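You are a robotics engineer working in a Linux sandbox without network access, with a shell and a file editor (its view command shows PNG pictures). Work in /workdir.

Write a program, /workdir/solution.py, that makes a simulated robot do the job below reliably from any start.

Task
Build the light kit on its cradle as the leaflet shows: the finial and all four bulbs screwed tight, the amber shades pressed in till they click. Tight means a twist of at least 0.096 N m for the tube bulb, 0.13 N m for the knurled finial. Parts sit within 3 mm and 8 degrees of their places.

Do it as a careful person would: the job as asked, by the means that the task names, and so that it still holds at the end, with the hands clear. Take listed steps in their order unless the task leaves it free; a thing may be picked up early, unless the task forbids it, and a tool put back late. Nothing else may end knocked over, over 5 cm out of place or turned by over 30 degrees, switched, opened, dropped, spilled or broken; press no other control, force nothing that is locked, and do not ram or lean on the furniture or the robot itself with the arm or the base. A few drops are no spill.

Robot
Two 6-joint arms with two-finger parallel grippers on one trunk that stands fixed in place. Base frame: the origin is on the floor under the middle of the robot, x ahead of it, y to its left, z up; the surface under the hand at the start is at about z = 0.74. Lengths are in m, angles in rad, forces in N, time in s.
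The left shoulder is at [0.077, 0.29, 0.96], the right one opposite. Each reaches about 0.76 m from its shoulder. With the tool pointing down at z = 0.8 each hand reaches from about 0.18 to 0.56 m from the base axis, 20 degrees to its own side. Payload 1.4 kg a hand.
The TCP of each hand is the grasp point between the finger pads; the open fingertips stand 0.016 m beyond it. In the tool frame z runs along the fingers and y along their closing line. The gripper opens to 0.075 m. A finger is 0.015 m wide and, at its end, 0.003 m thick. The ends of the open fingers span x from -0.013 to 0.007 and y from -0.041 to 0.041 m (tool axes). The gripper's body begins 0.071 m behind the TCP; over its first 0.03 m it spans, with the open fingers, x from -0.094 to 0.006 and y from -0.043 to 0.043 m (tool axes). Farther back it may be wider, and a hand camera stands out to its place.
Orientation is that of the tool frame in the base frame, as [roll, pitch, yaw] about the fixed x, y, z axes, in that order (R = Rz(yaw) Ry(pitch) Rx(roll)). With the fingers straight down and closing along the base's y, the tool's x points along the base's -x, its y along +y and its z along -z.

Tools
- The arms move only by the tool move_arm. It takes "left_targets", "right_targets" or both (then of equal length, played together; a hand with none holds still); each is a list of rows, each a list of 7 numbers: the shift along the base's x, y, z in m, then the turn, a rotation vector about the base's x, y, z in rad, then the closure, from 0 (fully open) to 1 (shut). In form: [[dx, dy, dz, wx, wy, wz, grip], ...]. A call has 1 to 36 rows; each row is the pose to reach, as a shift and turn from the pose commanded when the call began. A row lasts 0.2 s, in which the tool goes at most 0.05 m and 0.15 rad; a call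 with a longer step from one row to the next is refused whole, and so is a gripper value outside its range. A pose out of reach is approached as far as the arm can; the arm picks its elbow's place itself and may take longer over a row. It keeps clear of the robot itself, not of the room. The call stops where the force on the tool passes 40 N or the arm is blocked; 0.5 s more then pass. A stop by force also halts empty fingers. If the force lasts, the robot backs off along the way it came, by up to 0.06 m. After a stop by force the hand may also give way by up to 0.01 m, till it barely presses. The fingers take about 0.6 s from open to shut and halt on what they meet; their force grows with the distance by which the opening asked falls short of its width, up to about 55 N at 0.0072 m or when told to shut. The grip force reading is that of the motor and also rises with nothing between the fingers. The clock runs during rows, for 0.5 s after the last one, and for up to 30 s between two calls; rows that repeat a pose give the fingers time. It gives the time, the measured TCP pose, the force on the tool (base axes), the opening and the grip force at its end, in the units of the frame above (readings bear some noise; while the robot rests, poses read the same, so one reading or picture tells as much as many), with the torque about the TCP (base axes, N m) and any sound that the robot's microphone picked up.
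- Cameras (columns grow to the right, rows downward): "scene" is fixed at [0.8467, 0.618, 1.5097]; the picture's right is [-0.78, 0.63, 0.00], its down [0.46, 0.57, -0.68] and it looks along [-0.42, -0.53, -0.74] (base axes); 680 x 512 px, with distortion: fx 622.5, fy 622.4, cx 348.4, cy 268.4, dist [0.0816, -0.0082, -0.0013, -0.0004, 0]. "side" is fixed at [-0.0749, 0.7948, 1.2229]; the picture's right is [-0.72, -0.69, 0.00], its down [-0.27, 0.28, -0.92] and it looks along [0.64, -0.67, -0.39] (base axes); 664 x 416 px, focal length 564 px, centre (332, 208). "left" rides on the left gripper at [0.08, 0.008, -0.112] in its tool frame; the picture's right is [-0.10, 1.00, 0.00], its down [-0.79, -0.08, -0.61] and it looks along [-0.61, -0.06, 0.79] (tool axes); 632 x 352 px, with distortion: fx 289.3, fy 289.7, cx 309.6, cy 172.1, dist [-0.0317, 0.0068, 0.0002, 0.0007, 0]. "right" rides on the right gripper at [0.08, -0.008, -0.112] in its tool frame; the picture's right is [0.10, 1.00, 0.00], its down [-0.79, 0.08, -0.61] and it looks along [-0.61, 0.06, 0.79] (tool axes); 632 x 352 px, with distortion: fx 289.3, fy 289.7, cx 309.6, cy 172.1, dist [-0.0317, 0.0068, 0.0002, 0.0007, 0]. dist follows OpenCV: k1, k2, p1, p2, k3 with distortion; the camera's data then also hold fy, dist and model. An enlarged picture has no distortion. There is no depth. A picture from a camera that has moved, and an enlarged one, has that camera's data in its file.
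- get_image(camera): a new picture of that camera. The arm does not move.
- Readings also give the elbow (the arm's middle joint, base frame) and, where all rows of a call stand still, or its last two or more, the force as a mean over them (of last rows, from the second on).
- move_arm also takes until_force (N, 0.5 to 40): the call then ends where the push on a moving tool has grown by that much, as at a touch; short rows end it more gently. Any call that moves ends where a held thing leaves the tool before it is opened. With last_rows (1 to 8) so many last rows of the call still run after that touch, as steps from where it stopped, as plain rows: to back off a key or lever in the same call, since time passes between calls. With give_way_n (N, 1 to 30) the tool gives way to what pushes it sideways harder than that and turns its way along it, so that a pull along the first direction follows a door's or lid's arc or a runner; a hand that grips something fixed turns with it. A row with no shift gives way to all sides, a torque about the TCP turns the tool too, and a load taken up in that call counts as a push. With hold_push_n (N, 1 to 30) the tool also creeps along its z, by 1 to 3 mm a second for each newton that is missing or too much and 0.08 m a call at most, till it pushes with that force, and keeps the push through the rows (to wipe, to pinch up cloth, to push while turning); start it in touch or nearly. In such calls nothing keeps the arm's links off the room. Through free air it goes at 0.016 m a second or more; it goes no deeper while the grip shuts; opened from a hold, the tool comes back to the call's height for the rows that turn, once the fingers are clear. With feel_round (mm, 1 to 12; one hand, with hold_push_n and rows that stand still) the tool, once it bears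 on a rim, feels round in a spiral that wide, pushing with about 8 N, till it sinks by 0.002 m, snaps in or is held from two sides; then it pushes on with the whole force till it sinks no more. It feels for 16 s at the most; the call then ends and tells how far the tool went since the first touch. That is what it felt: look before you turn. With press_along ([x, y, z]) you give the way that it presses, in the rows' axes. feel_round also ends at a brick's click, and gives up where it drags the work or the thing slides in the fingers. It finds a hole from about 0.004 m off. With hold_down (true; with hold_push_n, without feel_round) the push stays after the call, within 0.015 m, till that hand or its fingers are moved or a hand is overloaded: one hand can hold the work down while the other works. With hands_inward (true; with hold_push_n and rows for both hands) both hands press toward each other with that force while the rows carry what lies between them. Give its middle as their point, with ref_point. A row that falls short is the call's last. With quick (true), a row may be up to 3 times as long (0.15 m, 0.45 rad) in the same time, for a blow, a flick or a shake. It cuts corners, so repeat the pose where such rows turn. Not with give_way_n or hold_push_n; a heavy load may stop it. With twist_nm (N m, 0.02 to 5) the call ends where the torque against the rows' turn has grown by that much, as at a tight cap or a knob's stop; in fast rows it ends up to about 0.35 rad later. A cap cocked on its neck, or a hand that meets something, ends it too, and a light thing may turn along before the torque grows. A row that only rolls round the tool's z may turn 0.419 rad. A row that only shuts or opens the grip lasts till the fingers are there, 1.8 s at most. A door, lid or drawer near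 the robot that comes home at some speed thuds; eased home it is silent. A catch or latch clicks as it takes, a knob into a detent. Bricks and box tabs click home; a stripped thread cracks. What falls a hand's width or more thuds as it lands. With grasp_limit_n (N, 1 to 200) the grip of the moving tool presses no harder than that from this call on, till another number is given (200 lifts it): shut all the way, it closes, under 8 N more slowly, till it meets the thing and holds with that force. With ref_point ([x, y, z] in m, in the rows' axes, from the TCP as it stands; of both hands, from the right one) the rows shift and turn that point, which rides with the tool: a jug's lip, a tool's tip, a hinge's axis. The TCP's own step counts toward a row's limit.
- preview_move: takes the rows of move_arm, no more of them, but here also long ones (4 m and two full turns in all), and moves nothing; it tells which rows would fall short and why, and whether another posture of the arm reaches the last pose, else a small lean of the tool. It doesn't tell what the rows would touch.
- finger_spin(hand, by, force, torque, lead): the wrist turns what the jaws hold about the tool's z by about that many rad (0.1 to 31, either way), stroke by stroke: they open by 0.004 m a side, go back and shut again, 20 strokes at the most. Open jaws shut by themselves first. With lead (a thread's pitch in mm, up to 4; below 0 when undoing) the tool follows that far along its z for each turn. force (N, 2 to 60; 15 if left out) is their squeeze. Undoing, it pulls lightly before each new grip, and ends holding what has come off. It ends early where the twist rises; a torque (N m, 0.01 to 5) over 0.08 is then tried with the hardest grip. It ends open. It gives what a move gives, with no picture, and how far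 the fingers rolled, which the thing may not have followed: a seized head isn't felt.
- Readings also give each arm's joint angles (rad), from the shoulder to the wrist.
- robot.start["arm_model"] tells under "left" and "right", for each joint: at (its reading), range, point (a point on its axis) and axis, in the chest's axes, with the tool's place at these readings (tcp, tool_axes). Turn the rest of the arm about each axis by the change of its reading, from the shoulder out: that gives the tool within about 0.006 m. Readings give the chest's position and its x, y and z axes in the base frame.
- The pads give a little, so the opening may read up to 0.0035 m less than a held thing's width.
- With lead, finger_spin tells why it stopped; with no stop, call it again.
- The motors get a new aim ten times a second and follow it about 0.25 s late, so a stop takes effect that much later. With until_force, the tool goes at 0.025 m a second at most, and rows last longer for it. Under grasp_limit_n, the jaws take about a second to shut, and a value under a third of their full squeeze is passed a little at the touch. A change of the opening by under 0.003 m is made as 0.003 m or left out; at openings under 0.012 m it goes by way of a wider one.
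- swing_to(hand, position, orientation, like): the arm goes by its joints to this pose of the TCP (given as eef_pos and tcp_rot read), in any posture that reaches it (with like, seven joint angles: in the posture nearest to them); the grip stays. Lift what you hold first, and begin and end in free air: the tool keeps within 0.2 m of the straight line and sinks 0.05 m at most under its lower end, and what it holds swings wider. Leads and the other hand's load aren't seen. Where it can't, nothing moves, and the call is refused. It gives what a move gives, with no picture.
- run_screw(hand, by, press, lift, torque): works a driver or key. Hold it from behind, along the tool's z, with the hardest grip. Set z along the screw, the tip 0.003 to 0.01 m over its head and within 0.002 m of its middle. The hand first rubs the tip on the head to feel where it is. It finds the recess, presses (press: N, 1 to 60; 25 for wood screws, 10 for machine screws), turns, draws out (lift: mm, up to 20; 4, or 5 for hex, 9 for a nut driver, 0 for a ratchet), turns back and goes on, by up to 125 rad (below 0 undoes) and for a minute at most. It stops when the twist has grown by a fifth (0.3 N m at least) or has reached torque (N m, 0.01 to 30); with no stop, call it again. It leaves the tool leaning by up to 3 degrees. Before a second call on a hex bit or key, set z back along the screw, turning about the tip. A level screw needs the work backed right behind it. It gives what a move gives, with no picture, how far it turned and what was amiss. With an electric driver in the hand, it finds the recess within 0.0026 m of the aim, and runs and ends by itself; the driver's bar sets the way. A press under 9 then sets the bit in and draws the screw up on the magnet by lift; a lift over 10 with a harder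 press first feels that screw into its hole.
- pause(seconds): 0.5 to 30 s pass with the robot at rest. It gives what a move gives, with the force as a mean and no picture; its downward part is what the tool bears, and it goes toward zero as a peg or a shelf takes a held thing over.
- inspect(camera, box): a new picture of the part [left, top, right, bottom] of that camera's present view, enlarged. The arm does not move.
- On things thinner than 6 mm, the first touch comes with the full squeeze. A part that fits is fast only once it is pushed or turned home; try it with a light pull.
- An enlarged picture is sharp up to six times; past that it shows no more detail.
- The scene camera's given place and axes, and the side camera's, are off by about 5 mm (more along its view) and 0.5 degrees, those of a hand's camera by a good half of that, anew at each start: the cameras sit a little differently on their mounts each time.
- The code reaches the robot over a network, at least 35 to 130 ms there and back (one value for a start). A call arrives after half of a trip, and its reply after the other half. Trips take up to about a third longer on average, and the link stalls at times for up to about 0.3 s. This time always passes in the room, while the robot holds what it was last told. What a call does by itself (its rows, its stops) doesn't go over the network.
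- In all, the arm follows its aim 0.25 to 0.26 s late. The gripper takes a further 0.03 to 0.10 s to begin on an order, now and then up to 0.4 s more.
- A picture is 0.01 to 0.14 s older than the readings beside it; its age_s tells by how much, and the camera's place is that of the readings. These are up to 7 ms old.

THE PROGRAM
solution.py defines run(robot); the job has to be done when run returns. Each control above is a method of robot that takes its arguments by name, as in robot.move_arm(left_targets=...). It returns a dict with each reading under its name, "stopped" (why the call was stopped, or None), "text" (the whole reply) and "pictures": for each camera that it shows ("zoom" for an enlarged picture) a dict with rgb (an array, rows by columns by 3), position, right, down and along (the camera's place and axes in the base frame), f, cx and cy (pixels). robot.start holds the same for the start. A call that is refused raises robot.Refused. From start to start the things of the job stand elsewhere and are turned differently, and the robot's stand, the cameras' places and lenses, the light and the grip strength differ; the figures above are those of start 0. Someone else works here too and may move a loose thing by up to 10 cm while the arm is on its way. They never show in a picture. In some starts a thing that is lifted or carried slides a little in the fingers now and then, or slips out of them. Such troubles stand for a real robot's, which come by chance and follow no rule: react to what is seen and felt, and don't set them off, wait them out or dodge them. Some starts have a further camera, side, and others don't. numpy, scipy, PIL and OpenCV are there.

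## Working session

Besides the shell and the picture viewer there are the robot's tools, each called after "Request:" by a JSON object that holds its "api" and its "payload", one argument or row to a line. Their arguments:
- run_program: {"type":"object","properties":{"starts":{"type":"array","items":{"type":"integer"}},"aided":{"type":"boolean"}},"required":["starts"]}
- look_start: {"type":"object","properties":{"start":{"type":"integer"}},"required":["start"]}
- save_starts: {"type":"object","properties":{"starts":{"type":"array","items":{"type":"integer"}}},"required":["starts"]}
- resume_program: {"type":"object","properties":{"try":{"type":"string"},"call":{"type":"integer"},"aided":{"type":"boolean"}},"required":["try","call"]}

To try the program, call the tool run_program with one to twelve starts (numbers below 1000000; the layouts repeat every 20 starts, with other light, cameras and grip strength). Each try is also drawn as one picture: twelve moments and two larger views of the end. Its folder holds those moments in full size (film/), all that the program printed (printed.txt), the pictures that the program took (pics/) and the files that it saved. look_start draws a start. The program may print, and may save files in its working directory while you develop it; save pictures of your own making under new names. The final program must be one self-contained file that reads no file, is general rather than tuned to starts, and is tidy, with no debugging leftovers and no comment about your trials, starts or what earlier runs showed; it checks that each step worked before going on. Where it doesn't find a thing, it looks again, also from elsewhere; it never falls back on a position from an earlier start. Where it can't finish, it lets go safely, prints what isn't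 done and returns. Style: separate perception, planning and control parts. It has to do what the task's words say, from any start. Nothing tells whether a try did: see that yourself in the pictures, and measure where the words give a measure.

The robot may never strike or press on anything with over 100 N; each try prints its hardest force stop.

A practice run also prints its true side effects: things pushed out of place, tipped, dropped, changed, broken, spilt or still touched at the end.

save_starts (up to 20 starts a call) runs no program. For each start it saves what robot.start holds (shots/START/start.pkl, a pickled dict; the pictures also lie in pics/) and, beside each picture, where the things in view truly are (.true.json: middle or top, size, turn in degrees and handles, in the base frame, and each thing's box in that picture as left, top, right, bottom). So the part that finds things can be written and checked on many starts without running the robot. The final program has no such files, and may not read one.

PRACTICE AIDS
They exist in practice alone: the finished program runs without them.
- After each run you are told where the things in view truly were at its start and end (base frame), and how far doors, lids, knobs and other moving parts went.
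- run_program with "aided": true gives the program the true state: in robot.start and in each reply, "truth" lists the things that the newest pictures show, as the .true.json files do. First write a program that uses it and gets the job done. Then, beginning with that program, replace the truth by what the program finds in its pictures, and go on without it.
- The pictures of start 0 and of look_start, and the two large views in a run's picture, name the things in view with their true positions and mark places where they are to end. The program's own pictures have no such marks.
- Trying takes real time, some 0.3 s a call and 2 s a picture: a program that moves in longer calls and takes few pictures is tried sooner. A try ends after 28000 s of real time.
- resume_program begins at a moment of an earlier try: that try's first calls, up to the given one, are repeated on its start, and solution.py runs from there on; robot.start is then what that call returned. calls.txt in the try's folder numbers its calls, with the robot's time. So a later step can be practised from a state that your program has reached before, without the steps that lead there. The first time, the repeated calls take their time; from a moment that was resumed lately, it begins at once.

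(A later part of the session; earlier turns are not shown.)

```bash
cd /workdir/dev; cat s6_control.py s7_job.py
```

```text
# ============================================================================
# Control
# ============================================================================


class Setback(Exception):
    """A step went wrong in a way that another attempt may mend."""


class Hand:
    """Moves one hand to true poses in the kit's frame."""
    FREE = np.zeros(3)
    ROWS = 24       # in one call, so that it turns by less than half a turn

    def __init__(self, robot, scene, name):
        self.robot, self.scene, self.name, self.arm = robot, scene, name, scene.arms[name]
        self.closure, self.reply = 0.0, robot.start
        self.part = None                # what it carries
        self.load = self.FREE           # the force on the tool for which the present command allows
        self.shortfall = np.zeros(6)    # how much further it was told to go than it went

    @property
    def pose(self):
        return self.arm.tool.pose

    @property
    def twist(self):
        """The torque, in N m, with which the hand turns something clockwise as seen from above."""
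        return self.reply[self.name + "_ft_torque"][2]

    @property
    def heard(self):
        return str(self.reply.get("heard", ""))

    def send(self, shifts, **options):
        """Plays rows of six numbers with the present grip; tells why they were stopped, or None."""
        rows, before = [[*map(float, shift), self.closure] for shift in shifts], self.arm.joints.reading
        self.reply = self.robot.move_arm(**{self.name + "_targets": rows}, **options)
        self.scene.read(self.reply)
        self.shortfall = self.shortfall + shifts[-1] - gap(before, self.arm.joints.reading)
        stop = self.reply["stopped"]
        DEV.moved(self, rows, options)  # DEV
        if stop:
            self.load, self.shortfall = self.FREE, np.zeros(6)
        if self.part and ("left the tool" in (stop or "") or self.arm.opening < self.part.shape.radius / 2):
            raise Setback(f"the {self.part.kind} left the fingers")
        return stop

    def follow(self, poses, loads=None, **options):
        """Goes through poses, one a row, bearing a force at each; tells why it was stopped, or None."""
        loads = np.broadcast_to(self.FREE if loads is None else loads, (len(poses), 3))
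        poses = within_limits(self.arm, poses)
        commands = short_steps(self.arm.commands_for(np.concatenate([[self.pose], poses]), np.vstack([self.load, loads])))
        self.load = loads[-1]
        for first in range(0, len(commands) - 1, self.ROWS):
            stop = self.send([gap(commands[first], T) for T in commands[first + 1:first + 1 + self.ROWS]], **options)
            if stop:
                return stop
        return None

    def glide(self, goal, **options):
        """Goes straight to a pose."""
        return self.follow(pace([self.pose, goal], 0.015, 0.1), **options)

    def travel(self, goal):
        """Goes to a pose over everything that stands in between."""
        points, relief = hand_points(self.arm.opening), Relief(self.scene.without(self.part), 15 * MM)
        relief.top = np.maximum(relief.top, max((SHAPES[kind].height for kind in self.scene.missing()), default=TABLE))
        if self.part:
            points = np.vstack([points, carry(inv(self.pose), self.part.points)])
            route = plan_carrying(self.arm, self.part, goal, points, relief)
        else:
            route = plan_route(self.pose, goal, points, relief)
        stop = self.follow(pace(route, 0.03, 0.12))
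        if stop:
            raise Setback(f"the {self.name} hand was {stop}")

    def settle(self, goal, sideways, upward):
        """Corrects the soft arm's place till it is near enough to a pose; fails if something is in its way."""
        self.shortfall = np.zeros(6)
        for _ in range(6):
            error = gap(self.pose, goal)
            if norm(error[:2]) < sideways and abs(error[2]) < upward and norm(error[3:5]) < 1.2 * DEG:
                return
            if norm(self.shortfall[:3]) > 30 * MM:
                break
            self.glide(goal)
        error = gap(self.pose, goal)
        DEV.say('unsettled', error * 1000, self.shortfall * 1000)  # DEV
        if norm(error[:2]) > sideways + 2 * MM or abs(error[2]) > upward + 3 * MM:
            self.ease()
            raise Setback(f"the {self.name} hand doesn't get to its place")

    def ease(self):
        """Takes back the part of its last commands that the hand couldn't follow."""
        rows = 1 + int(max(norm(self.shortfall[:3]) / 0.03, norm(self.shortfall[3:]) / 0.1))
        self.send(np.outer(np.arange(1, rows + 1) / rows, -self.shortfall))
        self.shortfall = np.zeros(6)

    def lower(self, goal):
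        """Goes down to a pose, or till the hand meets something."""
        for _ in range(4):
            height, self.shortfall = self.pose[2, 3], np.zeros(6)
            if not self.glide(goal, until_force=4) and self.shortfall[2] < -3 * MM:
                self.shortfall *= (0, 0, 0.7, 0, 0, 0)
                self.ease()
            if self.pose[2, 3] < goal[2, 3] + 7 * MM or self.pose[2, 3] > height - MM:
                return

    def press(self, force):
        """Pushes down on what it holds, up to a force in N, and lets up again, without leaving its place.

        The push leans a little with the fingers, which spares the soft wrist.
        """
        outward = unit((self.pose[:3, 3] - self.arm.shoulder) * (1, 1, 0))
        way = UP - 0.45 * (self.pose[:3, 2] @ outward) * outward
        levels = np.arange(force, 0, -0.5)
        commands = self.arm.commands_for(np.array([self.pose] * len(levels)), np.outer(levels, way))
        peak = next(level for level, T in zip(levels, commands) if norm(gap(commands[-1], T)[:3]) < 0.19)
        shares = np.r_[np.linspace(0, 1, 14)[1:], 1, np.linspace(1, 0, 10)]
        DEV.say('press', peak)  # DEV
        self.follow(np.array([self.pose] * len(shares)), np.outer(shares * peak, way))

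    def screw_poses(self, place, angles):
        """The poses that follow the thread of a place clockwise by some angles."""
        drops = np.outer(angles * THREADS[place.kind][0] / (2 * np.pi), UP)
        return shifted(hinge(place.foot, -np.outer(angles, UP)) @ self.pose, -drops)

    def turn_screw(self, place, last_yaw, push=0.0):
        """Turns what it holds clockwise as far as a yaw, pushing with some N; tells whether it met resistance."""
        angle = yaw_of(self.pose) - last_yaw
        poses = self.screw_poses(place, np.linspace(0, angle, 2 + int(abs(angle) / 0.125))[1:])
        stop = self.follow(poses, push * UP, twist_nm=0.14)
        if push and not stop:
            self.follow(self.pose[None])
        return bool(stop) or self.twist > 0.14

    def tighten(self, place, last_yaw):
        """Turns on in small steps till the twist is well over what is tight; gives the highest twist felt."""
        highest = 0
        for _ in range(14):
            if highest > THREADS[place.kind][1] + 0.2 or yaw_of(self.pose) < last_yaw - 5 * DEG:
                break
            self.follow(self.screw_poses(place, np.array([3, 3]) * DEG))
            highest = max(highest, self.twist)
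            print('%.2f' % self.twist, end=' ')  # DEV
        return highest

    def set_opening(self, width):
        """Sets the opening for the next move."""
        self.closure = float(np.clip(1 - width / 0.075, 0, 1))

    def open(self, width):
        self.part = None
        self.set_opening(width)
        self.send(np.zeros((1, 6)))

    def holds(self, kind):
        """Whether the opening is that of fingers shut on a part of some kind."""
        return self.closure == 1 and -7 * MM < self.arm.opening - 2 * SHAPES[kind].radius < 2 * MM

    def squeeze(self, kind):
        self.closure = 1.0
        self.send(np.zeros((1, 6)), grasp_limit_n=GRIPS[kind].force)
        if not self.holds(kind):
            raise Setback(f"the fingers missed the {kind}")


# ============================================================================
# The job
# ============================================================================


class Job:
    """Takes the steps of the leaflet one by one, checks each, and mends what goes wrong."""
    ATTEMPTS = 7
    PARKING = dict(left=(0.27, 0.48, 1.02), right=(0.27, -0.42, 1.02))     # in the base frame
    SURVEY = np.array([(x, y, 0) for x in (-0.1, 0.03) for y in (0, 0.22, -0.22)])

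    def __init__(self, robot):
        self.robot, self.scene = robot, Scene(robot)
        self.hands = {name: Hand(robot, self.scene, name) for name in self.scene.arms}
        self.hand = None            # the one at work
        self.calibrated = []
        self.todo = leaflet()
        self.setbacks = 0           # at the present place
        self.way_back = None        # how to put the carried part back where it was taken

    # ---- getting to know the scene

    def park(self, hand):
        hand.travel(self.scene.base.pose @ pose(hand_axes(0, 0), self.PARKING[hand.name]))

    def use(self, arm):
        """Puts an arm to work, and the other one out of its way."""
        if self.hand is not self.hands[arm.name]:
            self.hand = self.hands[arm.name]
            self.park(next(hand for hand in self.hands.values() if hand is not self.hand))
        if self.scene.things and arm not in self.calibrated:
            self.calibrate(arm)

    def calibrate(self, arm):
        """Learns how an arm, its fingers and its camera differ from their readings."""
        views = [viewpoint(arm, np.zeros(3), swing) for swing in (0, 0.6, -0.6)]
        for index, view in enumerate(view for view in views if view is not None):
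            self.hand.travel(view)
            self.scene.look(arm, self.scene.things[0])
            for width in (0.022, 0.045, 0.075) * (index == 0):
                self.hand.open(width)
                self.scene.look_at_fingers(arm)
        self.calibrated.append(arm)
        DEV.say('mount', gap(arm.given_mount, arm.camera.local) * 1000)  # DEV

    def watch(self, spot, swing=0.0):
        """Brings a hand's camera over a spot; tells whether one gets there."""
        for arm in sorted(self.scene.arms.values(), key=lambda a: not self.hand or a is not self.hand.arm):
            if viewpoint(arm, spot, swing) is not None:
                self.use(arm)
                self.hand.travel(viewpoint(arm, spot, swing))
                return True
        return False

    def find_kit(self):
        for swing, side in itertools.product((0, 0.5), (0.15, -0.15, 0.45, -0.45)):
            if self.watch(np.array([0, side, 0]), swing) and self.scene.find_kit(self.hand.arm):
                return
        raise Setback("the kit isn't to be seen")

    def find_parts(self, place):
        """Looks round till all parts are accounted for; one that went missing may also have fallen onto a place."""
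        lost = self.scene.lost
        hints = [Solid(place.kind, place.at(height)) for height in (place.rest, *place.entries)
                 if any(norm((spot - place.foot)[:2]) < 0.03 for spot in lost)]
        for swing, spot in itertools.product((0, 0.6, -0.6), [*lost, *self.SURVEY]):
            if self.scene.missing() and self.watch(spot, swing):
                self.scene.discover(self.hand.arm, bool(lost or swing), hints)
        self.scene.lost = []
        DEV.missing(self)  # DEV

    # ---- bringing a part to its place

    def check_sight(self, part, look):
        """Looks at a part; fails if it isn't there."""
        if not look(self.hand.arm, part):
            DEV.tell('unseen', part)  # DEV
            self.scene.forget(part)
            raise Setback(f"the {part.kind} isn't where it should be")
        DEV.tell('seen', part)  # DEV

    def grip(self, part, plan, look):
        """Closes the fingers round a part; `look` finds it anew and tells whether it is there."""
        hand, above = self.hand, plan.hold.rise(part.pose)

        def grasp(rise):
            return shifted(plan.hold.tool(part.pose, plan.take_spin), UP * rise)

        hand.set_opening(open_width(part.kind))
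        hand.travel(grasp(above))
        self.check_sight(part, look)
        if self.scene.lost and not self.setbacks:
            raise Setback("a part has been moved")
        hand.settle(grasp(above), 3 * MM, 6 * MM)
        hand.glide(grasp(7 * MM), until_force=8)
        self.check_sight(part, look)
        DEV.say('line', gap(hand.pose, grasp(7 * MM)) * 1000)  # DEV
        if norm(gap(hand.pose, grasp(7 * MM))[:3]) > 12 * MM:
            raise Setback(f"the {hand.name} hand is off its line")
        hand.settle(grasp(0), 1.5 * MM, 1.5 * MM)
        hand.squeeze(part.kind)

    def take(self, part, plan):
        """Picks a part up, and checks that it hasn't slid in the fingers."""
        hand = self.hand
        self.grip(part, plan, self.scene.look_at_loose)
        self.way_back = spare_place(part.kind, part.pose), plan.hold, plan.take_spin
        self.scene.attach(hand.arm, part, plan.hold.height)
        hand.part = part
        hand.glide(shifted(hand.pose, UP * 40 * MM))
        DEV.lifted(self)  # DEV
        self.scene.look_at_held(hand.arm, part)
        DEV.tell('held', part)  # DEV
        if norm(carry(part.local, UP * plan.hold.height) - UP * plan.hold.setback) > 7 * MM:
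            raise Setback(f"the {part.kind} slid in the fingers")

    def insert(self, place, hold, spin):
        """Carries the part over a place and lowers it there, looking before each narrow passage.

        Its distance from the camera is what is least sure, so further tries aim a little nearer or farther.
        """
        hand, part = self.hand, self.hand.part
        outward = unit(hold.tool(place.home, spin)[:3, 0] * (-1, -1, 0))

        def at(height, aim=0.0):
            return hold.carrying(part, shifted(place.at(height), outward * aim), spin)

        hand.travel(at(place.entries[0] + 30 * MM))
        for entry, floor in zip(place.entries, [*place.entries[1:] + 15 * MM, place.rest]):
            for aim in np.array([0, -1.5, 0, -3, 1.5]) * MM:
                for rise, sideways in ((10 * MM, 2 * MM), (5 * MM, 0.9 * MM)):
                    self.scene.look_at_held(hand.arm, part)
                    hand.settle(at(entry + rise, aim), sideways, 3 * MM)
                DEV.tell('over', part)  # DEV
                hand.lower(at(floor - 6 * MM, aim))
                DEV.tell('down', part)  # DEV
                if abs(part.foot[2] - floor) < 3.5 * MM or floor > part.foot[2] > place.rest:
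                    break
                hand.glide(at(entry + 10 * MM))
            else:
                raise Setback(f"the {part.kind} doesn't go down onto the {place.name}")

    def release(self, place):
        """Lets go of the carried part, backs off, and checks that it sits at a place."""
        hand, part, on_kit = self.hand, self.hand.part, place in self.todo
        hand.open(open_width(part.kind))
        part.put(place.at(place.rest), spread((0.5, 0.5, 1.5) if on_kit else (2, 2, 0.3), 0.5))
        hand.glide(shifted(hand.pose, UP * 25 * MM))
        self.check_sight(part, self.scene.look_at_mounted if on_kit else self.scene.look_at_loose)
        if part.foot[2] > place.rest + 2.5 * MM:
            raise Setback(f"the {part.kind} sits too high")

    def supply(self, place):
        """Brings a loose part to its place, if need be by way of spots where it is turned or changes hands."""
        for _ in range(4):
            found = plan_supply(self.scene, place, self.hand.arm, 3 * MM) or plan_supply(self.scene, place, self.hand.arm, MM)
            if not found:
                for part in self.scene.loose(place.kind):
                    self.scene.forget(part)
                raise Setback(f"no {place.kind} is within reach")
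            part, goal, plan = found
            DEV.plan(part, goal, plan)  # DEV
            self.use(plan.arm)
            self.take(part, plan)
            screwed = goal is place and place.kind in THREADS
            self.insert(goal, plan.hold, plan.sweep[1] if screwed else plan.put_spin)
            if screwed:
                self.hand.turn_screw(place, plan.sweep[0], push=2)
            self.release(goal)
            if goal is place:
                place.part, part.mounted = part, True
                return
        raise Setback(f"the {place.kind} didn't get to its place")

    # ---- making it fast

    def regrip(self, place):
        """Grips the part at a place in the way that is best for working on it; gives that plan."""
        plan = plan_work(self.scene, place, self.hand.arm, 3 * MM) or plan_work(self.scene, place, self.hand.arm, MM)
        if not plan:
            raise Setback(f"the {place.name} is out of reach")
        DEV.plan(place.part, place, plan)  # DEV
        self.use(plan.arm)
        self.grip(place.part, plan, self.scene.look_at_mounted)
        return plan

    def screw_down(self, place):
        """Turns a threaded part, stroke by stroke, till it is both down and tight."""
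        plan, part = self.regrip(place), place.part
        hand, (pitch, tight) = self.hand, THREADS[place.kind]

        def grasp(spin):
            return plan.hold.tool(pose(p=part.foot), spin)

        turns = 2 + 1.5 * (part.foot[2] - place.foot[2]) / pitch
        for _ in range(2 + int(2 * np.pi * turns / np.ptp(plan.sweep))):
            twist = hand.tighten(place, plan.sweep[0]) if hand.turn_screw(place, plan.sweep[0]) else 0
            DEV.say('stroke', (plan.sweep[1] - yaw_of(hand.pose)) // DEG, 'twist %.2f %.2f' % (hand.twist, twist), 'w %.1f' % (hand.arm.opening * 1000), end=' ')  # DEV
            hand.open(open_width(part.kind))
            part.put(place.at(part.foot[2]), spread((0.2, 0.2, 1.5), 0.3))
            hand.follow(grasp(np.linspace(yaw_of(hand.pose), plan.sweep[1], 3 + int(np.ptp(plan.sweep) / 0.13))[1:]))
            self.scene.look(hand.arm, part)
            print('z %.1f sup %.2f' % (part.foot[2] * 1000, part.support))  # DEV
            if twist > tight + 0.1 and part.foot[2] < place.foot[2] + 1.2 * MM:
                return
            hand.settle(grasp(plan.sweep[1]), 1.5 * MM, 2 * MM)
            hand.squeeze(part.kind)
        raise Setback(f"the {place.name} doesn't get tight")

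    def press_home(self, place):
        """Presses a shade into its cup, harder each time, till it clicks."""
        self.regrip(place)
        hand, clicked = self.hand, False
        for force in (24, 30, 36):
            hand.press(force)
            clicked = "snap" in hand.heard or "click" in hand.heard
            if clicked:
                break
        hand.open(open_width(place.kind))
        hand.glide(shifted(hand.pose, UP * 25 * MM))
        self.scene.look_at_mounted(hand.arm, place.part)
        DEV.tell('pressed', place.part)  # DEV
        if not clicked:
            raise Setback(f"the {place.name} doesn't click")

    # ---- the whole

    def recover(self):
        """Gets the hand empty and clear after a setback."""
        hand, way_back, self.way_back = self.hand, self.way_back, None
        if hand.part and hand.holds(hand.part.kind):
            if way_back:
                self.insert(*way_back)
                self.release(way_back[0])
                return
            hand.lower(shifted(hand.pose, -UP * hand.part.shape.lowest(hand.part.pose)))
        if hand.part:
            self.scene.forget(hand.part)
        hand.open(min(max(hand.arm.opening + 2 * FINGER_ROOM, 0.03), 0.075) if hand.closure == 1 else hand.arm.opening)
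        hand.glide(shifted(hand.pose, UP * 40 * MM))

    def fill(self, place):
        if not self.scene.things:
            self.find_kit()
        supplied = place.part in self.scene.things
        if self.scene.lost or not (supplied or self.scene.loose(place.kind)):
            self.find_parts(place)
        if place not in self.todo: raise Setback('skipped')  # DEV
        if not supplied:
            self.supply(place)
        if place.kind in THREADS:
            self.screw_down(place)
        elif place.kind == "shade":
            self.press_home(place)

    def attempt(self, step, *arguments):
        """Takes a step; tells whether it went well."""
        try:
            step(*arguments)
            return True
        except (Setback, self.robot.Refused) as trouble:
            print("Setback:", trouble)
            return False

    def work(self):
        while self.todo and self.setbacks < self.ATTEMPTS:
            if self.attempt(self.fill, self.todo[0]):
                print("Done:", self.todo.pop(0).name)
                self.setbacks = 0
                DEV.save(self)  # DEV
                if DEV.enough(self): return  # DEV
            else:
                self.setbacks += 1
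                DEV.setback(self)  # DEV
                self.scene.belief.loosen(self.scene.base.slot, spread((1, 1, 0), (0, 0, 0.2)))  # the board may have slid
                any(self.attempt(self.recover) for _ in range(3))
        for hand in self.hands.values():
            self.attempt(self.park, hand)
        print("Not done: " + ", ".join(place.name for place in self.todo) if self.todo else "The light kit is built.")


def run(robot):
    return DEV.run(robot)  # DEV
    Job(robot).work()
```

```bash
cd /workdir/dev; cat devkit.py cases.py rp.py cfg_drop.py lg.sh build.py; ls ../runs | tail -30
```

```text
import pickle, os, sys, time, json
np.set_printoptions(precision=2, suppress=True, linewidth=170)
class Proxy:
    def __init__(s, robot): s._r = robot; s.start = robot.start; s.Refused = robot.Refused; s.calls = 0; s.truth = dict(robot.start).get('truth'); s.time = robot.start['time']
    def __getattr__(s, name):
        f = getattr(s._r, name)
        def call(**kw):
            r = f(**kw); s.calls += 1
            if r.get('truth') is not None: s.truth = r['truth']
            s.time = r.get('time', s.time)
            return r
        return call
class Dev:
    robot = None; n = 0; verbose = 1; images = True; log = []
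    def wrap(s, robot): s.robot = Proxy(robot); return s.robot
    def say(s, *a, **k): print('[%d %.0fs]' % (s.robot.calls, s.robot.time), *a, flush=True, **k)
    stop_after = None; resume = None
    skip = False
    def missing(s, job):
        s.say('missing', job.scene.missing())
        if s.skip:
            for kind in job.scene.missing():
                print('Setback SKIP', kind); s.robot.get_image(camera='scene')
                PARTS[kind] -= 1; job.todo.remove([p for p in job.todo if p.kind == kind][-1])
            if s.skip == job.todo[0].name: pass
    def lifted(s, job): pass
    def setback(s, job): s.robot.get_image(camera='scene'); s.save(job, 'setback')
    def enough(s, job): return s.stop_after and s.stop_after not in [p.name for p in job.todo]
    def plan(s, part, goal, p): s.say('PLAN', s.describe(part, goal, p))
    def describe(s, part, goal, p):
        ends = [p.hold.tool(T, spin) for T, spin in ((part.pose, p.take_spin), (goal.home, p.put_spin))]
        return '%s %s %s%s c%.2f h%.0f l%.0f b%.0f %s %s' % (goal.name + (str((goal.foot * 1000).round()) + str(goal.home[:3, 2].round(1)) if goal.name == 'board' else ''), p.arm.name, (part.foot[:2] * 1000).round(), '' if part.axis[2] > .99 else part.axis.round(2), p.cost, p.hold.height * 1000, p.hold.lean / DEG, p.hold.setback * 1000,
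            ' '.join('%.0f/%.0f' % (yaw_of(T) / DEG, np.arctan2(-T[2, 0], -T[2, 2]) / DEG) for T in ends), (np.array(p.sweep) / DEG).round())
    def run(s, robot):
        robot = s.wrap(robot); out = sys.stdout; sys.stdout = open('log.txt', 'w', buffering=1)
        try:
            if s.resume:
                start = os.getcwd().split('_start')[-1]
                job = s.load(s.resume.replace('#', start))
            else: job = Job(robot)
            job.work()
        except Exception:
            import traceback; print('Setback CRASH', traceback.format_exc())
        finally:
            sys.stdout = out; L = open('log.txt').read().split('\n')
            print('%d calls %.0f s;' % (robot.calls, robot.time), sum(l.startswith('Done') for l in L), 'done;', *[l[8:70] + ';' for l in L if 'Setback' in l and 'injected' not in l][:8], L[-2][:100])
    def looked(s, scene, arm, sights, confirmed, part=None):
        s.n += 1
        allm = np.concatenate([[0.], *confirmed.values()])
        low = ['%s%.2f' % (getattr(b, 'kind', 'tool'), np.mean(m)) for b, m in confirmed.items() if len(m) >= 15 and np.mean(m) < 0.25 and getattr(b, 'kind', '') in PARTS and not b.mounted]
        if s.verbose and (low or s.verbose > 1): s.say('look', s.n, arm.name, '%d pts %.2f' % (len(allm), allm.mean()), *low)
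        with open('looks.pkl', 'ab') as f:
            pickle.dump(dict(n=s.n, arm=arm.name, calls=[g.view.call for g in sights], cam=arm.camera.pose, board=scene.board.pose, things=[(t.kind, t.pose, t.parent is not None, t.support) for t in scene.things], hands=[(a.tool.pose, a.opening) for a in scene.arms.values()], part=scene.things.index(part) if part in scene.things else None), f)
        if not s.images: return
        ims = []
        for g in sights:
            v = g.view; v.pose = g.camera.pose; o = g.predict(v); im = v.rgb.astype(np.uint8).copy()
            for p in o.pixels: cv2.circle(im, tuple(np.round(p * 16).astype(int).tolist()), 14, (255, 0, 0), -1, cv2.LINE_AA, 4)
            ims.append(cv2.resize(im, (632, 352)))
        cv2.imwrite('look%03d.jpg' % s.n, np.hstack(ims)[:, :, ::-1], [cv2.IMWRITE_JPEG_QUALITY, 88])
    def moved(s, hand, rows, options):
        r = hand.reply; h = hand.name
        if s.verbose > 1 or r['stopped'] or 'reach' in r['text'] or 'heard' in r:
            extra = [l for l in r['text'].split('\n') if not l.startswith(('left_', 'right_', 'time', 'chest', 'left joints', 'right joints'))]
            s.say(h[0], len(rows), 'rows', hand.pose[:3, 3] * 1000, 'F', np.array(r[h + '_contact_force']), 'T', np.array(r[h + '_ft_torque']), 'w %.1f g %.0f' % (r[h + '_grip_width'] * 1000, r[h + '_gripper_force']), options or '', *[e[:150] for e in extra])
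    def snapped(s, shift, doubt):
        m = shift @ np.linalg.solve(doubt + 4 * np.eye(2), shift)
        if m > 6: s.say('SURPRISE %.0f' % m, shift, np.sqrt(doubt.diagonal()))
    def sought(s, part, scores, slight, motions):
        if scores.max() > scores[slight].max() + 0.03: s.say('JUMP', part.kind, '%.2f>%.2f' % (scores.max(), scores[slight].max()), gap(part.pose, motions[scores.argmax()] @ part.pose) * 1000)
    def tell(s, tag, part):
        s.say(tag, '#%d' % s.n, part.kind, (part.foot * 1000).round(1), 'tilt', (part.axis[:2] / DEG).round(1) if part.upright else part.axis, 'sup %.2f' % part.support)
    def save(s, obj, tag=''):
        class P(pickle.Pickler):
            def persistent_id(p, o):
                if isinstance(o, type) and globals().get(o.__name__) is o: return ('cls', o.__name__)
                if isinstance(o, Shape): return ('shape', [k for k, v in SHAPES.items() if v is o][0])
                if o is s.robot: return ('robot', '')
                if isinstance(o, dict) and 'pictures' in o and 'text' in o: return ('reply', {k: v for k, v in o.items() if k != 'pictures'})
        with open('ck%04d.pkl' % s.robot.calls, 'wb') as f: P(f).dump((obj, s.robot.calls, s.n))
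        s.say('checkpoint', tag)
    def load(s, path):
        class U(pickle.Unpickler):
            def persistent_load(u, pid): return {'cls': lambda n: globals()[n], 'shape': lambda n: SHAPES[n], 'robot': lambda n: s.robot, 'reply': lambda d: d}[pid[0]](pid[1])
        obj, calls, s.n = U(open(path, 'rb')).load()
        if s.robot: s.robot.calls = calls
        return obj
DEV = Dev()
def nominal(scene):
    c = np.array([.523, .16]); parts = {}
    def add(k, x, y, z=0.):
        t = scene.add(k, pose(p=(x - c[0], y - c[1], z)), spread((1, 1, .1), .1)); parts.setdefault(k, []).append(t)
    add('cap', .383, .16); add('neck', .383, .228); add('pin', .383, .228); add('finial', .383, .092)
    for x in (.503, .593):
        for y in (-.11, -.02): add('cup', x, y)
    for y in (.296, .354, .412, .47): add('sleeve', .413, y); add('peg', .413, y)
    for y in (.035, -.028, -.091, -.154): add('bulb', .413, y, .003); add('holder', .413, y)
    for x in (.498, .593):
        for y in (.335, .43): add('shade', x, y)
    return parts
"""close-ups taken by confirm() while looking for fallen parts"""
from rp import *
import re
def cases(runs):
    out=[]
    for run in runs:
        LL=looks(run); groups={}; first=True
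        for line in open(f'/workdir/runs/{run}/log.txt'):
            if ' missing ' in line: first=False
            m=re.match(r'\[(\d+) \d+s\]\s+rival (\w+) \[(.*?)\] \[(.*?)\]',line)
            if m and not first:
                foot=np.array(m[3].split(),float)*MM; ax=unit(np.array(m[4].split(),float))
                R=turn(between(UP,ax)) if ax[2]>-.99 else turn(between(-UP,ax))@turn([np.pi,0,0])
                groups.setdefault(int(m[1]),[]).append(Solid(m[2],pose(R,foot)))
        for call,g in groups.items():
            l=[l for l in LL if l['calls'][-1]<call][-1]; out.append((run,call,g,l))
    return out
class Fake(Scene):
    def __init__(s,l): s.things,s.board,s.hidden=world(l)
def draw(view,sc,solids,cols=((255,0,0),(0,255,0),(255,0,255)),size=(420,234)):
    im=view.rgb.astype(np.uint8).copy()
    for g,c in zip(solids,cols):
        for p in predict_outline(view,[g],sc.things+[g],sc.board,sc.hidden,spacing=7).pixels: cv2.circle(im,tuple(np.round(p*16).astype(int).tolist()),26,c,-1,cv2.LINE_AA,4)
    return cv2.resize(im,size,interpolation=cv2.INTER_AREA)
def sheet(ims,w=4,name='a'):
    ims=ims+[ims[0]*0]*(-len(ims)%w); cv2.imwrite(f'/workdir/tmp/{name}.png',np.vstack([np.hstack(ims[k:k+w]) for k in range(0,len(ims),w)])[:,:,::-1])
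if __name__=='__main__':
    C=cases([f'026_start{s}' for s in range(30,34)]+['027_start45','027_start51']); keep=[]; ims=[]
    for c in C:
        run,call,g,l=c
        if any(k[0]==run and k[2][0].kind==g[0].kind and norm(k[2][0].middle-g[0].middle)<.006 for k in keep): continue
        keep.append(c); im=draw(view_of(run,call,l['cam']),Fake(l),g[:1],size=(316,176)); cv2.putText(im,str(len(keep)-1),(4,16),0,.6,(255,255,255),2); ims.append(im)
    pickle.dump([(r,c,[(s.kind,s.pose) for s in g],l) for r,c,g,l in keep],open('/workdir/tmp/cases.pkl','wb')); print(len(C),len(keep)); sheet(ims,5)
"""offline replay of looks"""
from lib import *
import glob
def looks(run):
    out=[]
    with open(f'/workdir/runs/{run}/looks.pkl','rb') as f:
        while True:
            try: out.append(pickle.load(f))
            except EOFError: return out
@functools.cache
def pics(run):
    calls=[int(l.split()[0]) for l in open(f'/workdir/runs/{run}/calls.txt') if l[0].isdigit() and l.split()[3] in('get_image','inspect')]
    files=sorted((f for f in glob.glob(f'/workdir/runs/{run}/pics/*.png') if not f.split('/')[-1].startswith('000')),key=lambda f:int(f.split('/')[-1].split('_')[0]))
    return dict(zip(calls[::-1],files[::-1]))
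def view_of(run,call,cam=None,first=0):
    p=pics(run)[call]
    d=json.load(open(p[:-4]+'.json')); d['rgb']=cv2.imread(p)[:,:,::-1]; v=View(d)
    if cam is not None: v.pose=cam
    return v
def world(L):
    solids=[Solid(k,T) for k,T,_,_ in L['things']]; covers=[hand_cover(*h) for h in L['hands']]
    return solids,Board(L['board']),lambda v,p:np.any([c(v,p) for c in covers],0)
class Replay:
    """a robot that hands out recorded pictures; set .calls to the call before the next picture"""
    def __init__(s,run,job):
        s.run=run; s.scene=job.scene; s.calls=0; s.time=0; job.scene.robot=s; DEV.robot=s; DEV.images=False
    def pic(s,call):
        p=pics(s.run)[call]; d=json.load(open(p[:-4]+'.json')); d['rgb']=cv2.imread(p)[:,:,::-1]; return d
    def goto(s,arm,call,opening):
        tool=View(s.pic(call)).pose@inv(arm.given_mount); arm.opening=opening
        arm.joints.read(arm.linkage.inverse(tool[None])[0][0],tool); s.calls=call-1
    def get_image(s,**k): s.calls+=1; return dict(pictures=dict(a=s.pic(s.calls)))
    inspect=get_image
START=int(os.getcwd().split('_start')[-1]); RNG=np.random.default_rng(START)
KINDS=globals().get('KINDS',list(PARTS)); pending=list(KINDS); DEV.dropping=None
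def let_go(hand,poses):
    hand.set_opening(open_width(hand.part.kind)); DEV.say('DROP',hand.part.kind,(hand.part.foot*1000).round()); _follow(hand,poses); raise Setback('injected')
def lifted(job):
    hand=job.hand
    if hand.part.kind in pending:
        pending.remove(hand.part.kind)
        if RNG.random()<.4: let_go(hand,[shifted(hand.pose,UP*.01)]*2)
        DEV.dropping=int(RNG.integers(3,8))
DEV.lifted=lifted
_follow=Hand.follow
def follow(hand,poses,*a,**k):
    if DEV.dropping and hand.part and len(poses)>4:
        n=min(DEV.dropping,len(poses)-3); DEV.dropping=None; _follow(hand,poses[:n]); let_go(hand,poses[n:n+2])
    return _follow(hand,poses,*a,**k)
Hand.follow=follow
_work=Job.work
def work(self):
    if not self.scene.things:
        self.find_kit(); self.find_parts(self.todo[0]); side=('near left','near right','far left')[START%3]
        self.todo=[p for p in self.todo if p.kind in KINDS and (p.name==p.kind or p.name.startswith(side))]
        for kind in PARTS:
            ps=self.scene.loose(kind)
            for i in RNG.permutation(len(ps))[1:]: ps[i].mounted=True
    self.ATTEMPTS=4; failed=[]
    while self.todo:
        _work(self)
        if self.todo:
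            p=self.todo.pop(0); failed.append(p.name); self.setbacks=0; self.scene.lost=[]; self.robot.get_image(camera='scene'); DEV.say('GIVE UP',p.name)
            if p.kind in self.scene.missing(): PARTS[p.kind]-=1
            if p.kind in ('cap','neck'): self.todo=[q for q in self.todo if q.kind not in ('neck','finial')]
            if p.kind=='cup': self.todo=[q for q in self.todo if q.kind not in ('sleeve','shade')]
    print('failed',failed)
Job.work=work
if START%6: Job.screw_down=Job.press_home=lambda s,p:None
#!/bin/bash
# lg.sh RUN : compact log
sed -e 's/ rows \[/ r [/' -e "s/{'until_force': [0-9]*} stopped in row \([0-9]*\).*/UF\1/" -e "s/{'twist_nm': [0-9.]*} stopped in row \([0-9]*\).*/TW\1/" -e 's/  */ /g' -e 's/\[ /[/g' -e 's/0000000000000001//' /workdir/runs/$1/log.txt | grep -v -e checkpoint | cut -c1-${2:-170}
import glob,sys,re,os
os.chdir(os.path.dirname(os.path.abspath(__file__)))
def build(extra=None,final=False,out='../solution.py'):
    src=''.join(open(f).read() for f in sorted(glob.glob('s[0-9]_*.py')))
    if final: src=''.join(l for l in src.splitlines(True) if not l.rstrip().endswith('# DEV'))
    for e in extra or []: src+='\n\n'+open(e).read()
    open(out,'w').write(src.rstrip()+'\n')
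if __name__=='__main__':
    a=sys.argv[1:]
    build(['devkit.py'],out='lib.py')
    if a==['final']: build(final=True)
    elif a: build(['devkit.py']+[x for x in a if x!='dev'])
023_start19
023_start7
024_start0
024_start2
024_start4
024_start5
024_start6
024_start9
025_start20
025_start21
025_start22
025_start23
025_start24
025_start25
026_start30
026_start31
026_start32
026_start33
027_start40
027_start41
027_start42
027_start43
027_start44
027_start45
027_start46
027_start47
027_start48
027_start49
027_start50
027_start51
```

```bash
cd /workdir; dev/lg.sh 027_start48 200 | grep -n -B45 -A40 "doesn't get tight" | cut -c1-200 | head -120
```

```text
276-[799 971s] down #162 bulb [-76.2 -74.5 77.8] tilt [0.5 0.1] sup 0.36
277-[806 980s] seen #163 bulb [-74.7 -73.7 76.1] tilt [-0.1 0. ] sup 0.71
278-[806 980s] PLAN near right bulb left [-75. -74.] c0.58 h46 l15 b0 -30/15 -30/15 [-135. 85.]
279-[809 986s] seen #164 bulb [-74.6 -73.6 76.5] tilt [0. -0.] sup 0.93
280-[813 990s] seen #165 bulb [-74.5 -73.6 76.1] tilt [0. 0.] sup 0.53
281-[813 990s] line [-0.37 -0.52 -2.43 -1.23 5.56 -4.56]
282-[816 997s] stroke 219.0 twist 0.03 0.00 w 30.8 z 75.9 sup 0.56
283-[828 1019s] stroke 219.0 twist 0.04 0.00 w 31.0 z 74.2 sup 0.56
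284-[838 1039s] stroke 219.0 twist 0.04 0.00 w 31.0 z 72.5 sup 0.57
285-[847 1058s] stroke 219.0 twist 0.02 0.00 w 30.8 z 71.1 sup 0.57
286-[855 1074s] l 24 r [-73.65 -73.71 114.14] F [1.7 -1.3 0.8] T [0.08 -0.03 -0.18] w 30.8 g 18 TW18
287-0.14 0.10 0.19 0.29 0.35 [860 1079s] stroke 130.0 twist 0.35 0.35 w 30.8 z 70.1 sup 0.58
288-Done: near right bulb
289-[865 1087s] PLAN near left bulb left [-110. -126.] c0.65 h46 l10 b0 -85/10 -10/10 [-120. 105.]
290-[869 1096s] seen #171 bulb [-110. -125.4 3.5] tilt [0. -0.1] sup 0.86
291-[873 1100s] seen #172 bulb [-110.1 -125.5 3.6] tilt [0.1 -0.1] sup 0.61
292-[873 1100s] line [-1.75 2.71 -4.34 0.76 -1.92 5.03]
293-[880 1106s] held #173 bulb [-112.2 -124.3 36.7] tilt [0.7 0.5] sup 0.57
294-[889 1119s] over #175 bulb [-74.7 74.4 87.2] tilt [-0.1 0.1] sup 0.47
295-[890 1120s] l 2 r [-75.01 74.24 123.25] F [-0.8 0.4 -0.3] T [0.02 -0.02 0.01] w 31.0 g 20 UF2
296-[891 1122s] l 1 r [-75.03 74.11 123.25] F [-0.6 -0.2 -0.8] T [0.03 0. 0.01] w 31.0 g 20 UF1
297-[891 1122s] down #175 bulb [-75. 74.3 78.2] tilt [-0.1 0.1] sup 0.47
298-[898 1133s] seen #176 bulb [-74. 75. 75.7] tilt [-0. 0.1] sup 0.71
299-[898 1133s] PLAN near left bulb left [-74. 75.] c0.43 h46 l10 b0 -10/10 -10/10 [-120. 105.]
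300-[901 1139s] seen #177 bulb [-74. 75.2 76. ] tilt [0.1 0.2] sup 0.81
301-[905 1143s] seen #178 bulb [-74. 75.3 76.1] tilt [0.2 0.1] sup 0.64
302-[905 1143s] line [-0.77 -0.76 -1.59 1.1 9.03 -3.29]
303-[910 1151s] stroke 224.0 twist -0.01 0.00 w 31.1 z 76.4 sup 0.56
304-[920 1172s] stroke 224.0 twist 0.03 0.00 w 31.0 z 74.7 sup 0.53
305-[930 1192s] stroke 224.0 twist 0.04 0.00 w 31.0 z 73.1 sup 0.54
306-[941 1212s] stroke 224.0 twist 0.03 0.00 w 31.1 z 71.6 sup 0.58
307-[950 1227s] l 24 r [-75.24 75.38 116.51] F [-0.2 -0.4 1.6] T [-0.01 0.05 -0.1 ] w 31.0 g 18 TW10
308-0.14 0.16 0.20 0.23 0.27 0.23 0.21 0.23 0.31 [959 1236s] stroke 85.0 twist 0.31 0.31 w 30.8 z 71.1 sup 0.56
309-[966 1248s] l 24 r [-75.1 73.79 116.19] F [-0.4 -1. -0.2] T [0.08 -0.02 -0.17] w 31.0 g 19 TW2
310-0.14 0.10 0.36 [969 1250s] stroke 8.0 twist 0.36 0.36 w 31.0 z 70.8 sup 0.60
311-[977 1263s] l 24 r [-75.36 74.44 115.71] F [-0.1 -0.7 0.3] T [0.02 -0.04 -0.17] w 31.0 g 18 TW2
312-0.10 0.28 0.25 0.21 0.20 0.28 0.26 0.35 [985 1270s] stroke 21.0 twist 0.35 0.35 w 31.0 z 70.8 sup 0.58
313-[993 1283s] l 24 r [-75.1 73.98 116.52] F [-1. -0.1 0.3] T [0.01 -0.1 -0.16] w 31.0 g 19 TW2
314-0.14 0.21 0.26 0.20 0.20 0.29 0.30 [1000 1290s] stroke 18.0 twist 0.30 0.30 w 30.8 z 70.8 sup 0.63
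315-[1008 1302s] l 24 r [-75.68 73.94 115.96] F [0.7 -0.5 -0.4] T [0.02 -0.1 -0.13] w 31.0 g 19 TW2
316-0.12 0.23 0.30 [1011 1305s] stroke 7.0 twist 0.30 0.30 w 31.0 z 70.8 sup 0.58
317-[1019 1317s] l 24 r [-76.16 74.48 115.71] F [-0.1 0.7 -0.1] T [-0.01 -0.06 -0.13] w 31.0 g 19 TW2
318-0.14 0.24 0.27 0.26 0.21 0.25 0.30 [1026 1324s] stroke 18.0 twist 0.30 0.30 w 30.8 z 70.6 sup 0.67
319-[1036 1338s] l 24 r [-74.97 72.9 118.44] F [-0.4 0.2 -0.4] T [-0.06 -0.03 -0.14] w 31.0 g 19 TW2
320-0.11 0.23 0.24 0.21 0.23 0.27 0.29 0.42 [1044 1346s] stroke 21.0 twist 0.42 0.42 w 31.0 z 70.8 sup 0.57
321:Setback: the near left bulb doesn't get tight
322-[1054 1360s] PLAN near left bulb left [-74. 74.] c0.42 h46 l5 b0 -10/5 -10/5 [-125. 105.]
323-[1057 1366s] seen #190 bulb [-74.1 74.7 70.5] tilt [0.1 0.4] sup 0.85
324-[1061 1370s] seen #191 bulb [-74.1 74.7 70.5] tilt [0.2 0.4] sup 0.60
325-[1061 1370s] line [-1.96 0.56 -5. 2.41 14.24 7.82]
326-[1064 1374s] l 17 r [-75.69 74.95 115.88] F [-0.2 0.2 -0.6] T [-0.08 -0.07 -0.12] w 31.0 g 19 TW2
327-0.10 0.25 0.27 0.17 0.27 0.28 0.33 [1071 1380s] stroke 133.0 twist 0.33 0.33 w 30.8 z 70.1 sup 0.57
328-Done: near left bulb
329-[1076 1389s] PLAN far right shade left [-26. 270.] c1.39 h78 l55 b0 10/55 -25/55 [-60. -20.]
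330-[1079 1395s] seen #193 shade [-26.2 270.3 -0.1] tilt [-0.2 -0.1] sup 0.75
331-[1082 1398s] seen #194 shade [-26.3 270.3 -0.1] tilt [-0.2 -0. ] sup 0.68
332-[1082 1398s] line [-0.15 -0.48 -1.68 1.34 -1.47 -2.65]
333-[1089 1404s] held #195 shade [-35.3 267.3 27.1] tilt [2.2 0.6] sup 0.73
334-[1096 1412s] over #197 shade [73.8 -74.3 151.1] tilt [0. -0.1] sup 0.59
335-[1097 1416s] down #197 shade [75. -74.9 68.8] tilt [-0.1 -0. ] sup 0.59
336-[1102 1418s] over #199 shade [74.3 -74.6 64.8] tilt [-0.4 -0. ] sup 0.81
337-[1106 1422s] down #199 shade [75.3 -76.3 50.7] tilt [-0.4 0.3] sup 0.81
338-[1110 1424s] seen #200 shade [74.1 -74.5 50.6] tilt [-0.6 0.2] sup 0.71
339-[1110 1424s] PLAN far right shade left [74. -75.] c0.97 h78 l45 b0 -20/46 -20/45 [-65. -20.]
340-[1113 1427s] seen #201 shade [74.1 -74.5 50.2] tilt [-0.5 0.2] sup 0.73
341-[1117 1430s] seen #202 shade [74.2 -74.6 50.1] tilt [-0.6 0.3] sup 0.83
342-[1117 1430s] line [-0.71 1.28 -2.02 1.25 -5.49 0.34]
343-[1119 1433s] press 24.0
344-[1120 1438s] l 24 r [74.75 -75.19 125.24] F [-1.1 1. 0.7] T [0. -0.04 0.01] w 56.5 g 46 heard: snap
345-[1124 1440s] pressed #203 shade [74.3 -74.6 49.4] tilt [-0.6 0.3] sup 0.82
346-Done: far right shade
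347-[1124 1440s] PLAN far left shade left [69. 271.] c1.15 h78 l45 b0 10/45 -25/45 [-45. -20.]
348-[1127 1445s] seen #204 shade [68.9 270.5 -0.3] tilt [-0.1 -0.1] sup 0.70
349-[1131 1449s] seen #205 shade [68.7 270.5 -0.4] tilt [-0.1 -0.1] sup 0.72
350-[1131 1449s] line [-1.77 0.35 -0.07 3.58 -2.1 1.07]
351-[1137 1454s] held #206 shade [60.8 268.1 23. ] tilt [1.3 0.6] sup 0.80
352-[1144 1462s] over #208 shade [74. 73.7 153.1] tilt [-0.2 0. ] sup 0.69
353-[1146 1467s] down #208 shade [74.8 74.1 71.7] tilt [-0.4 -0. ] sup 0.69
354-[1152 1470s] over #210 shade [74.4 74.2 64. ] tilt [0.2 -0. ] sup 0.76
355-[1153 1472s] l 3 r [77.28 73.36 126.19] F [-0.2 -0.2 1.2] T [-0.03 -0.02 0.05] w 57.2 g 44 UF3
356-[1154 1473s] l 1 r [77.14 72.99 126.21] F [0. -0.1 0. ] T [-0.03 -0.03 0. ] w 57.2 g 45 UF1
357-[1154 1473s] down #210 shade [75.8 73.6 51.5] tilt [-0.2 0.1] sup 0.76
358-[1158 1475s] seen #211 shade [74.9 74.7 49.8] tilt [-0.4 0.3] sup 0.71
359-[1158 1475s] PLAN far left shade left [75. 75.] c0.79 h78 l40 b0 -25/41 -25/40 [-60. -20.]
360-[1161 1477s] seen #212 shade [75. 74.6 49.7] tilt [-0.2 0.2] sup 0.75
361-[1165 1481s] seen #213 shade [75.2 74.5 49.8] tilt [-0.3 0.2] sup 0.70
```

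```bash
cd /workdir/runs; for s in 40 41 43 44 46 47 48 49 50 51; do echo "== $s: $(grep -c unsettled 027_start$s/log.txt) unsettled, $(grep -c JUMP 027_start$s/log.txt) jumps, downs: $(grep ' down #' 027_start$s/log.txt | awk '{print $5}' | sort | uniq -c | tr '\n' ' ')"; done
```

```text
== 40: 3 unsettled, 2 jumps, downs:       4 bulb       1 cap       5 cup       1 finial       1 neck       8 shade       4 sleeve 
== 41: 5 unsettled, 1 jumps, downs:       4 bulb       1 cap       4 cup       1 finial       1 neck       9 shade       6 sleeve 
== 43: 2 unsettled, 6 jumps, downs:       4 bulb       1 cap       5 cup       1 finial       1 neck       8 shade       4 sleeve 
== 44: 4 unsettled, 2 jumps, downs:       4 bulb       1 cap       4 cup       1 finial       1 neck       8 shade       4 sleeve 
== 46: 2 unsettled, 3 jumps, downs:       4 bulb       1 cap       5 cup       1 finial       1 neck       9 shade       4 sleeve 
== 47: 2 unsettled, 2 jumps, downs:       4 bulb       1 cap       5 cup       1 finial       1 neck       8 shade       4 sleeve 
== 48: 4 unsettled, 4 jumps, downs:       4 bulb       1 cap       5 cup       1 finial       1 neck       8 shade       4 sleeve 
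== 49: 3 unsettled, 3 jumps, downs:       6 bulb       1 cap       4 cup       1 finial       1 neck       9 shade       4 sleeve 
== 50: 11 unsettled, 5 jumps, downs:       4 bulb       1 cap       4 cup       1 finial       2 neck       9 shade       4 sleeve 
== 51: 1 unsettled, 6 jumps, downs:       4 bulb       1 cap       5 cup       1 finial       1 neck       8 shade       4 sleeve 
```

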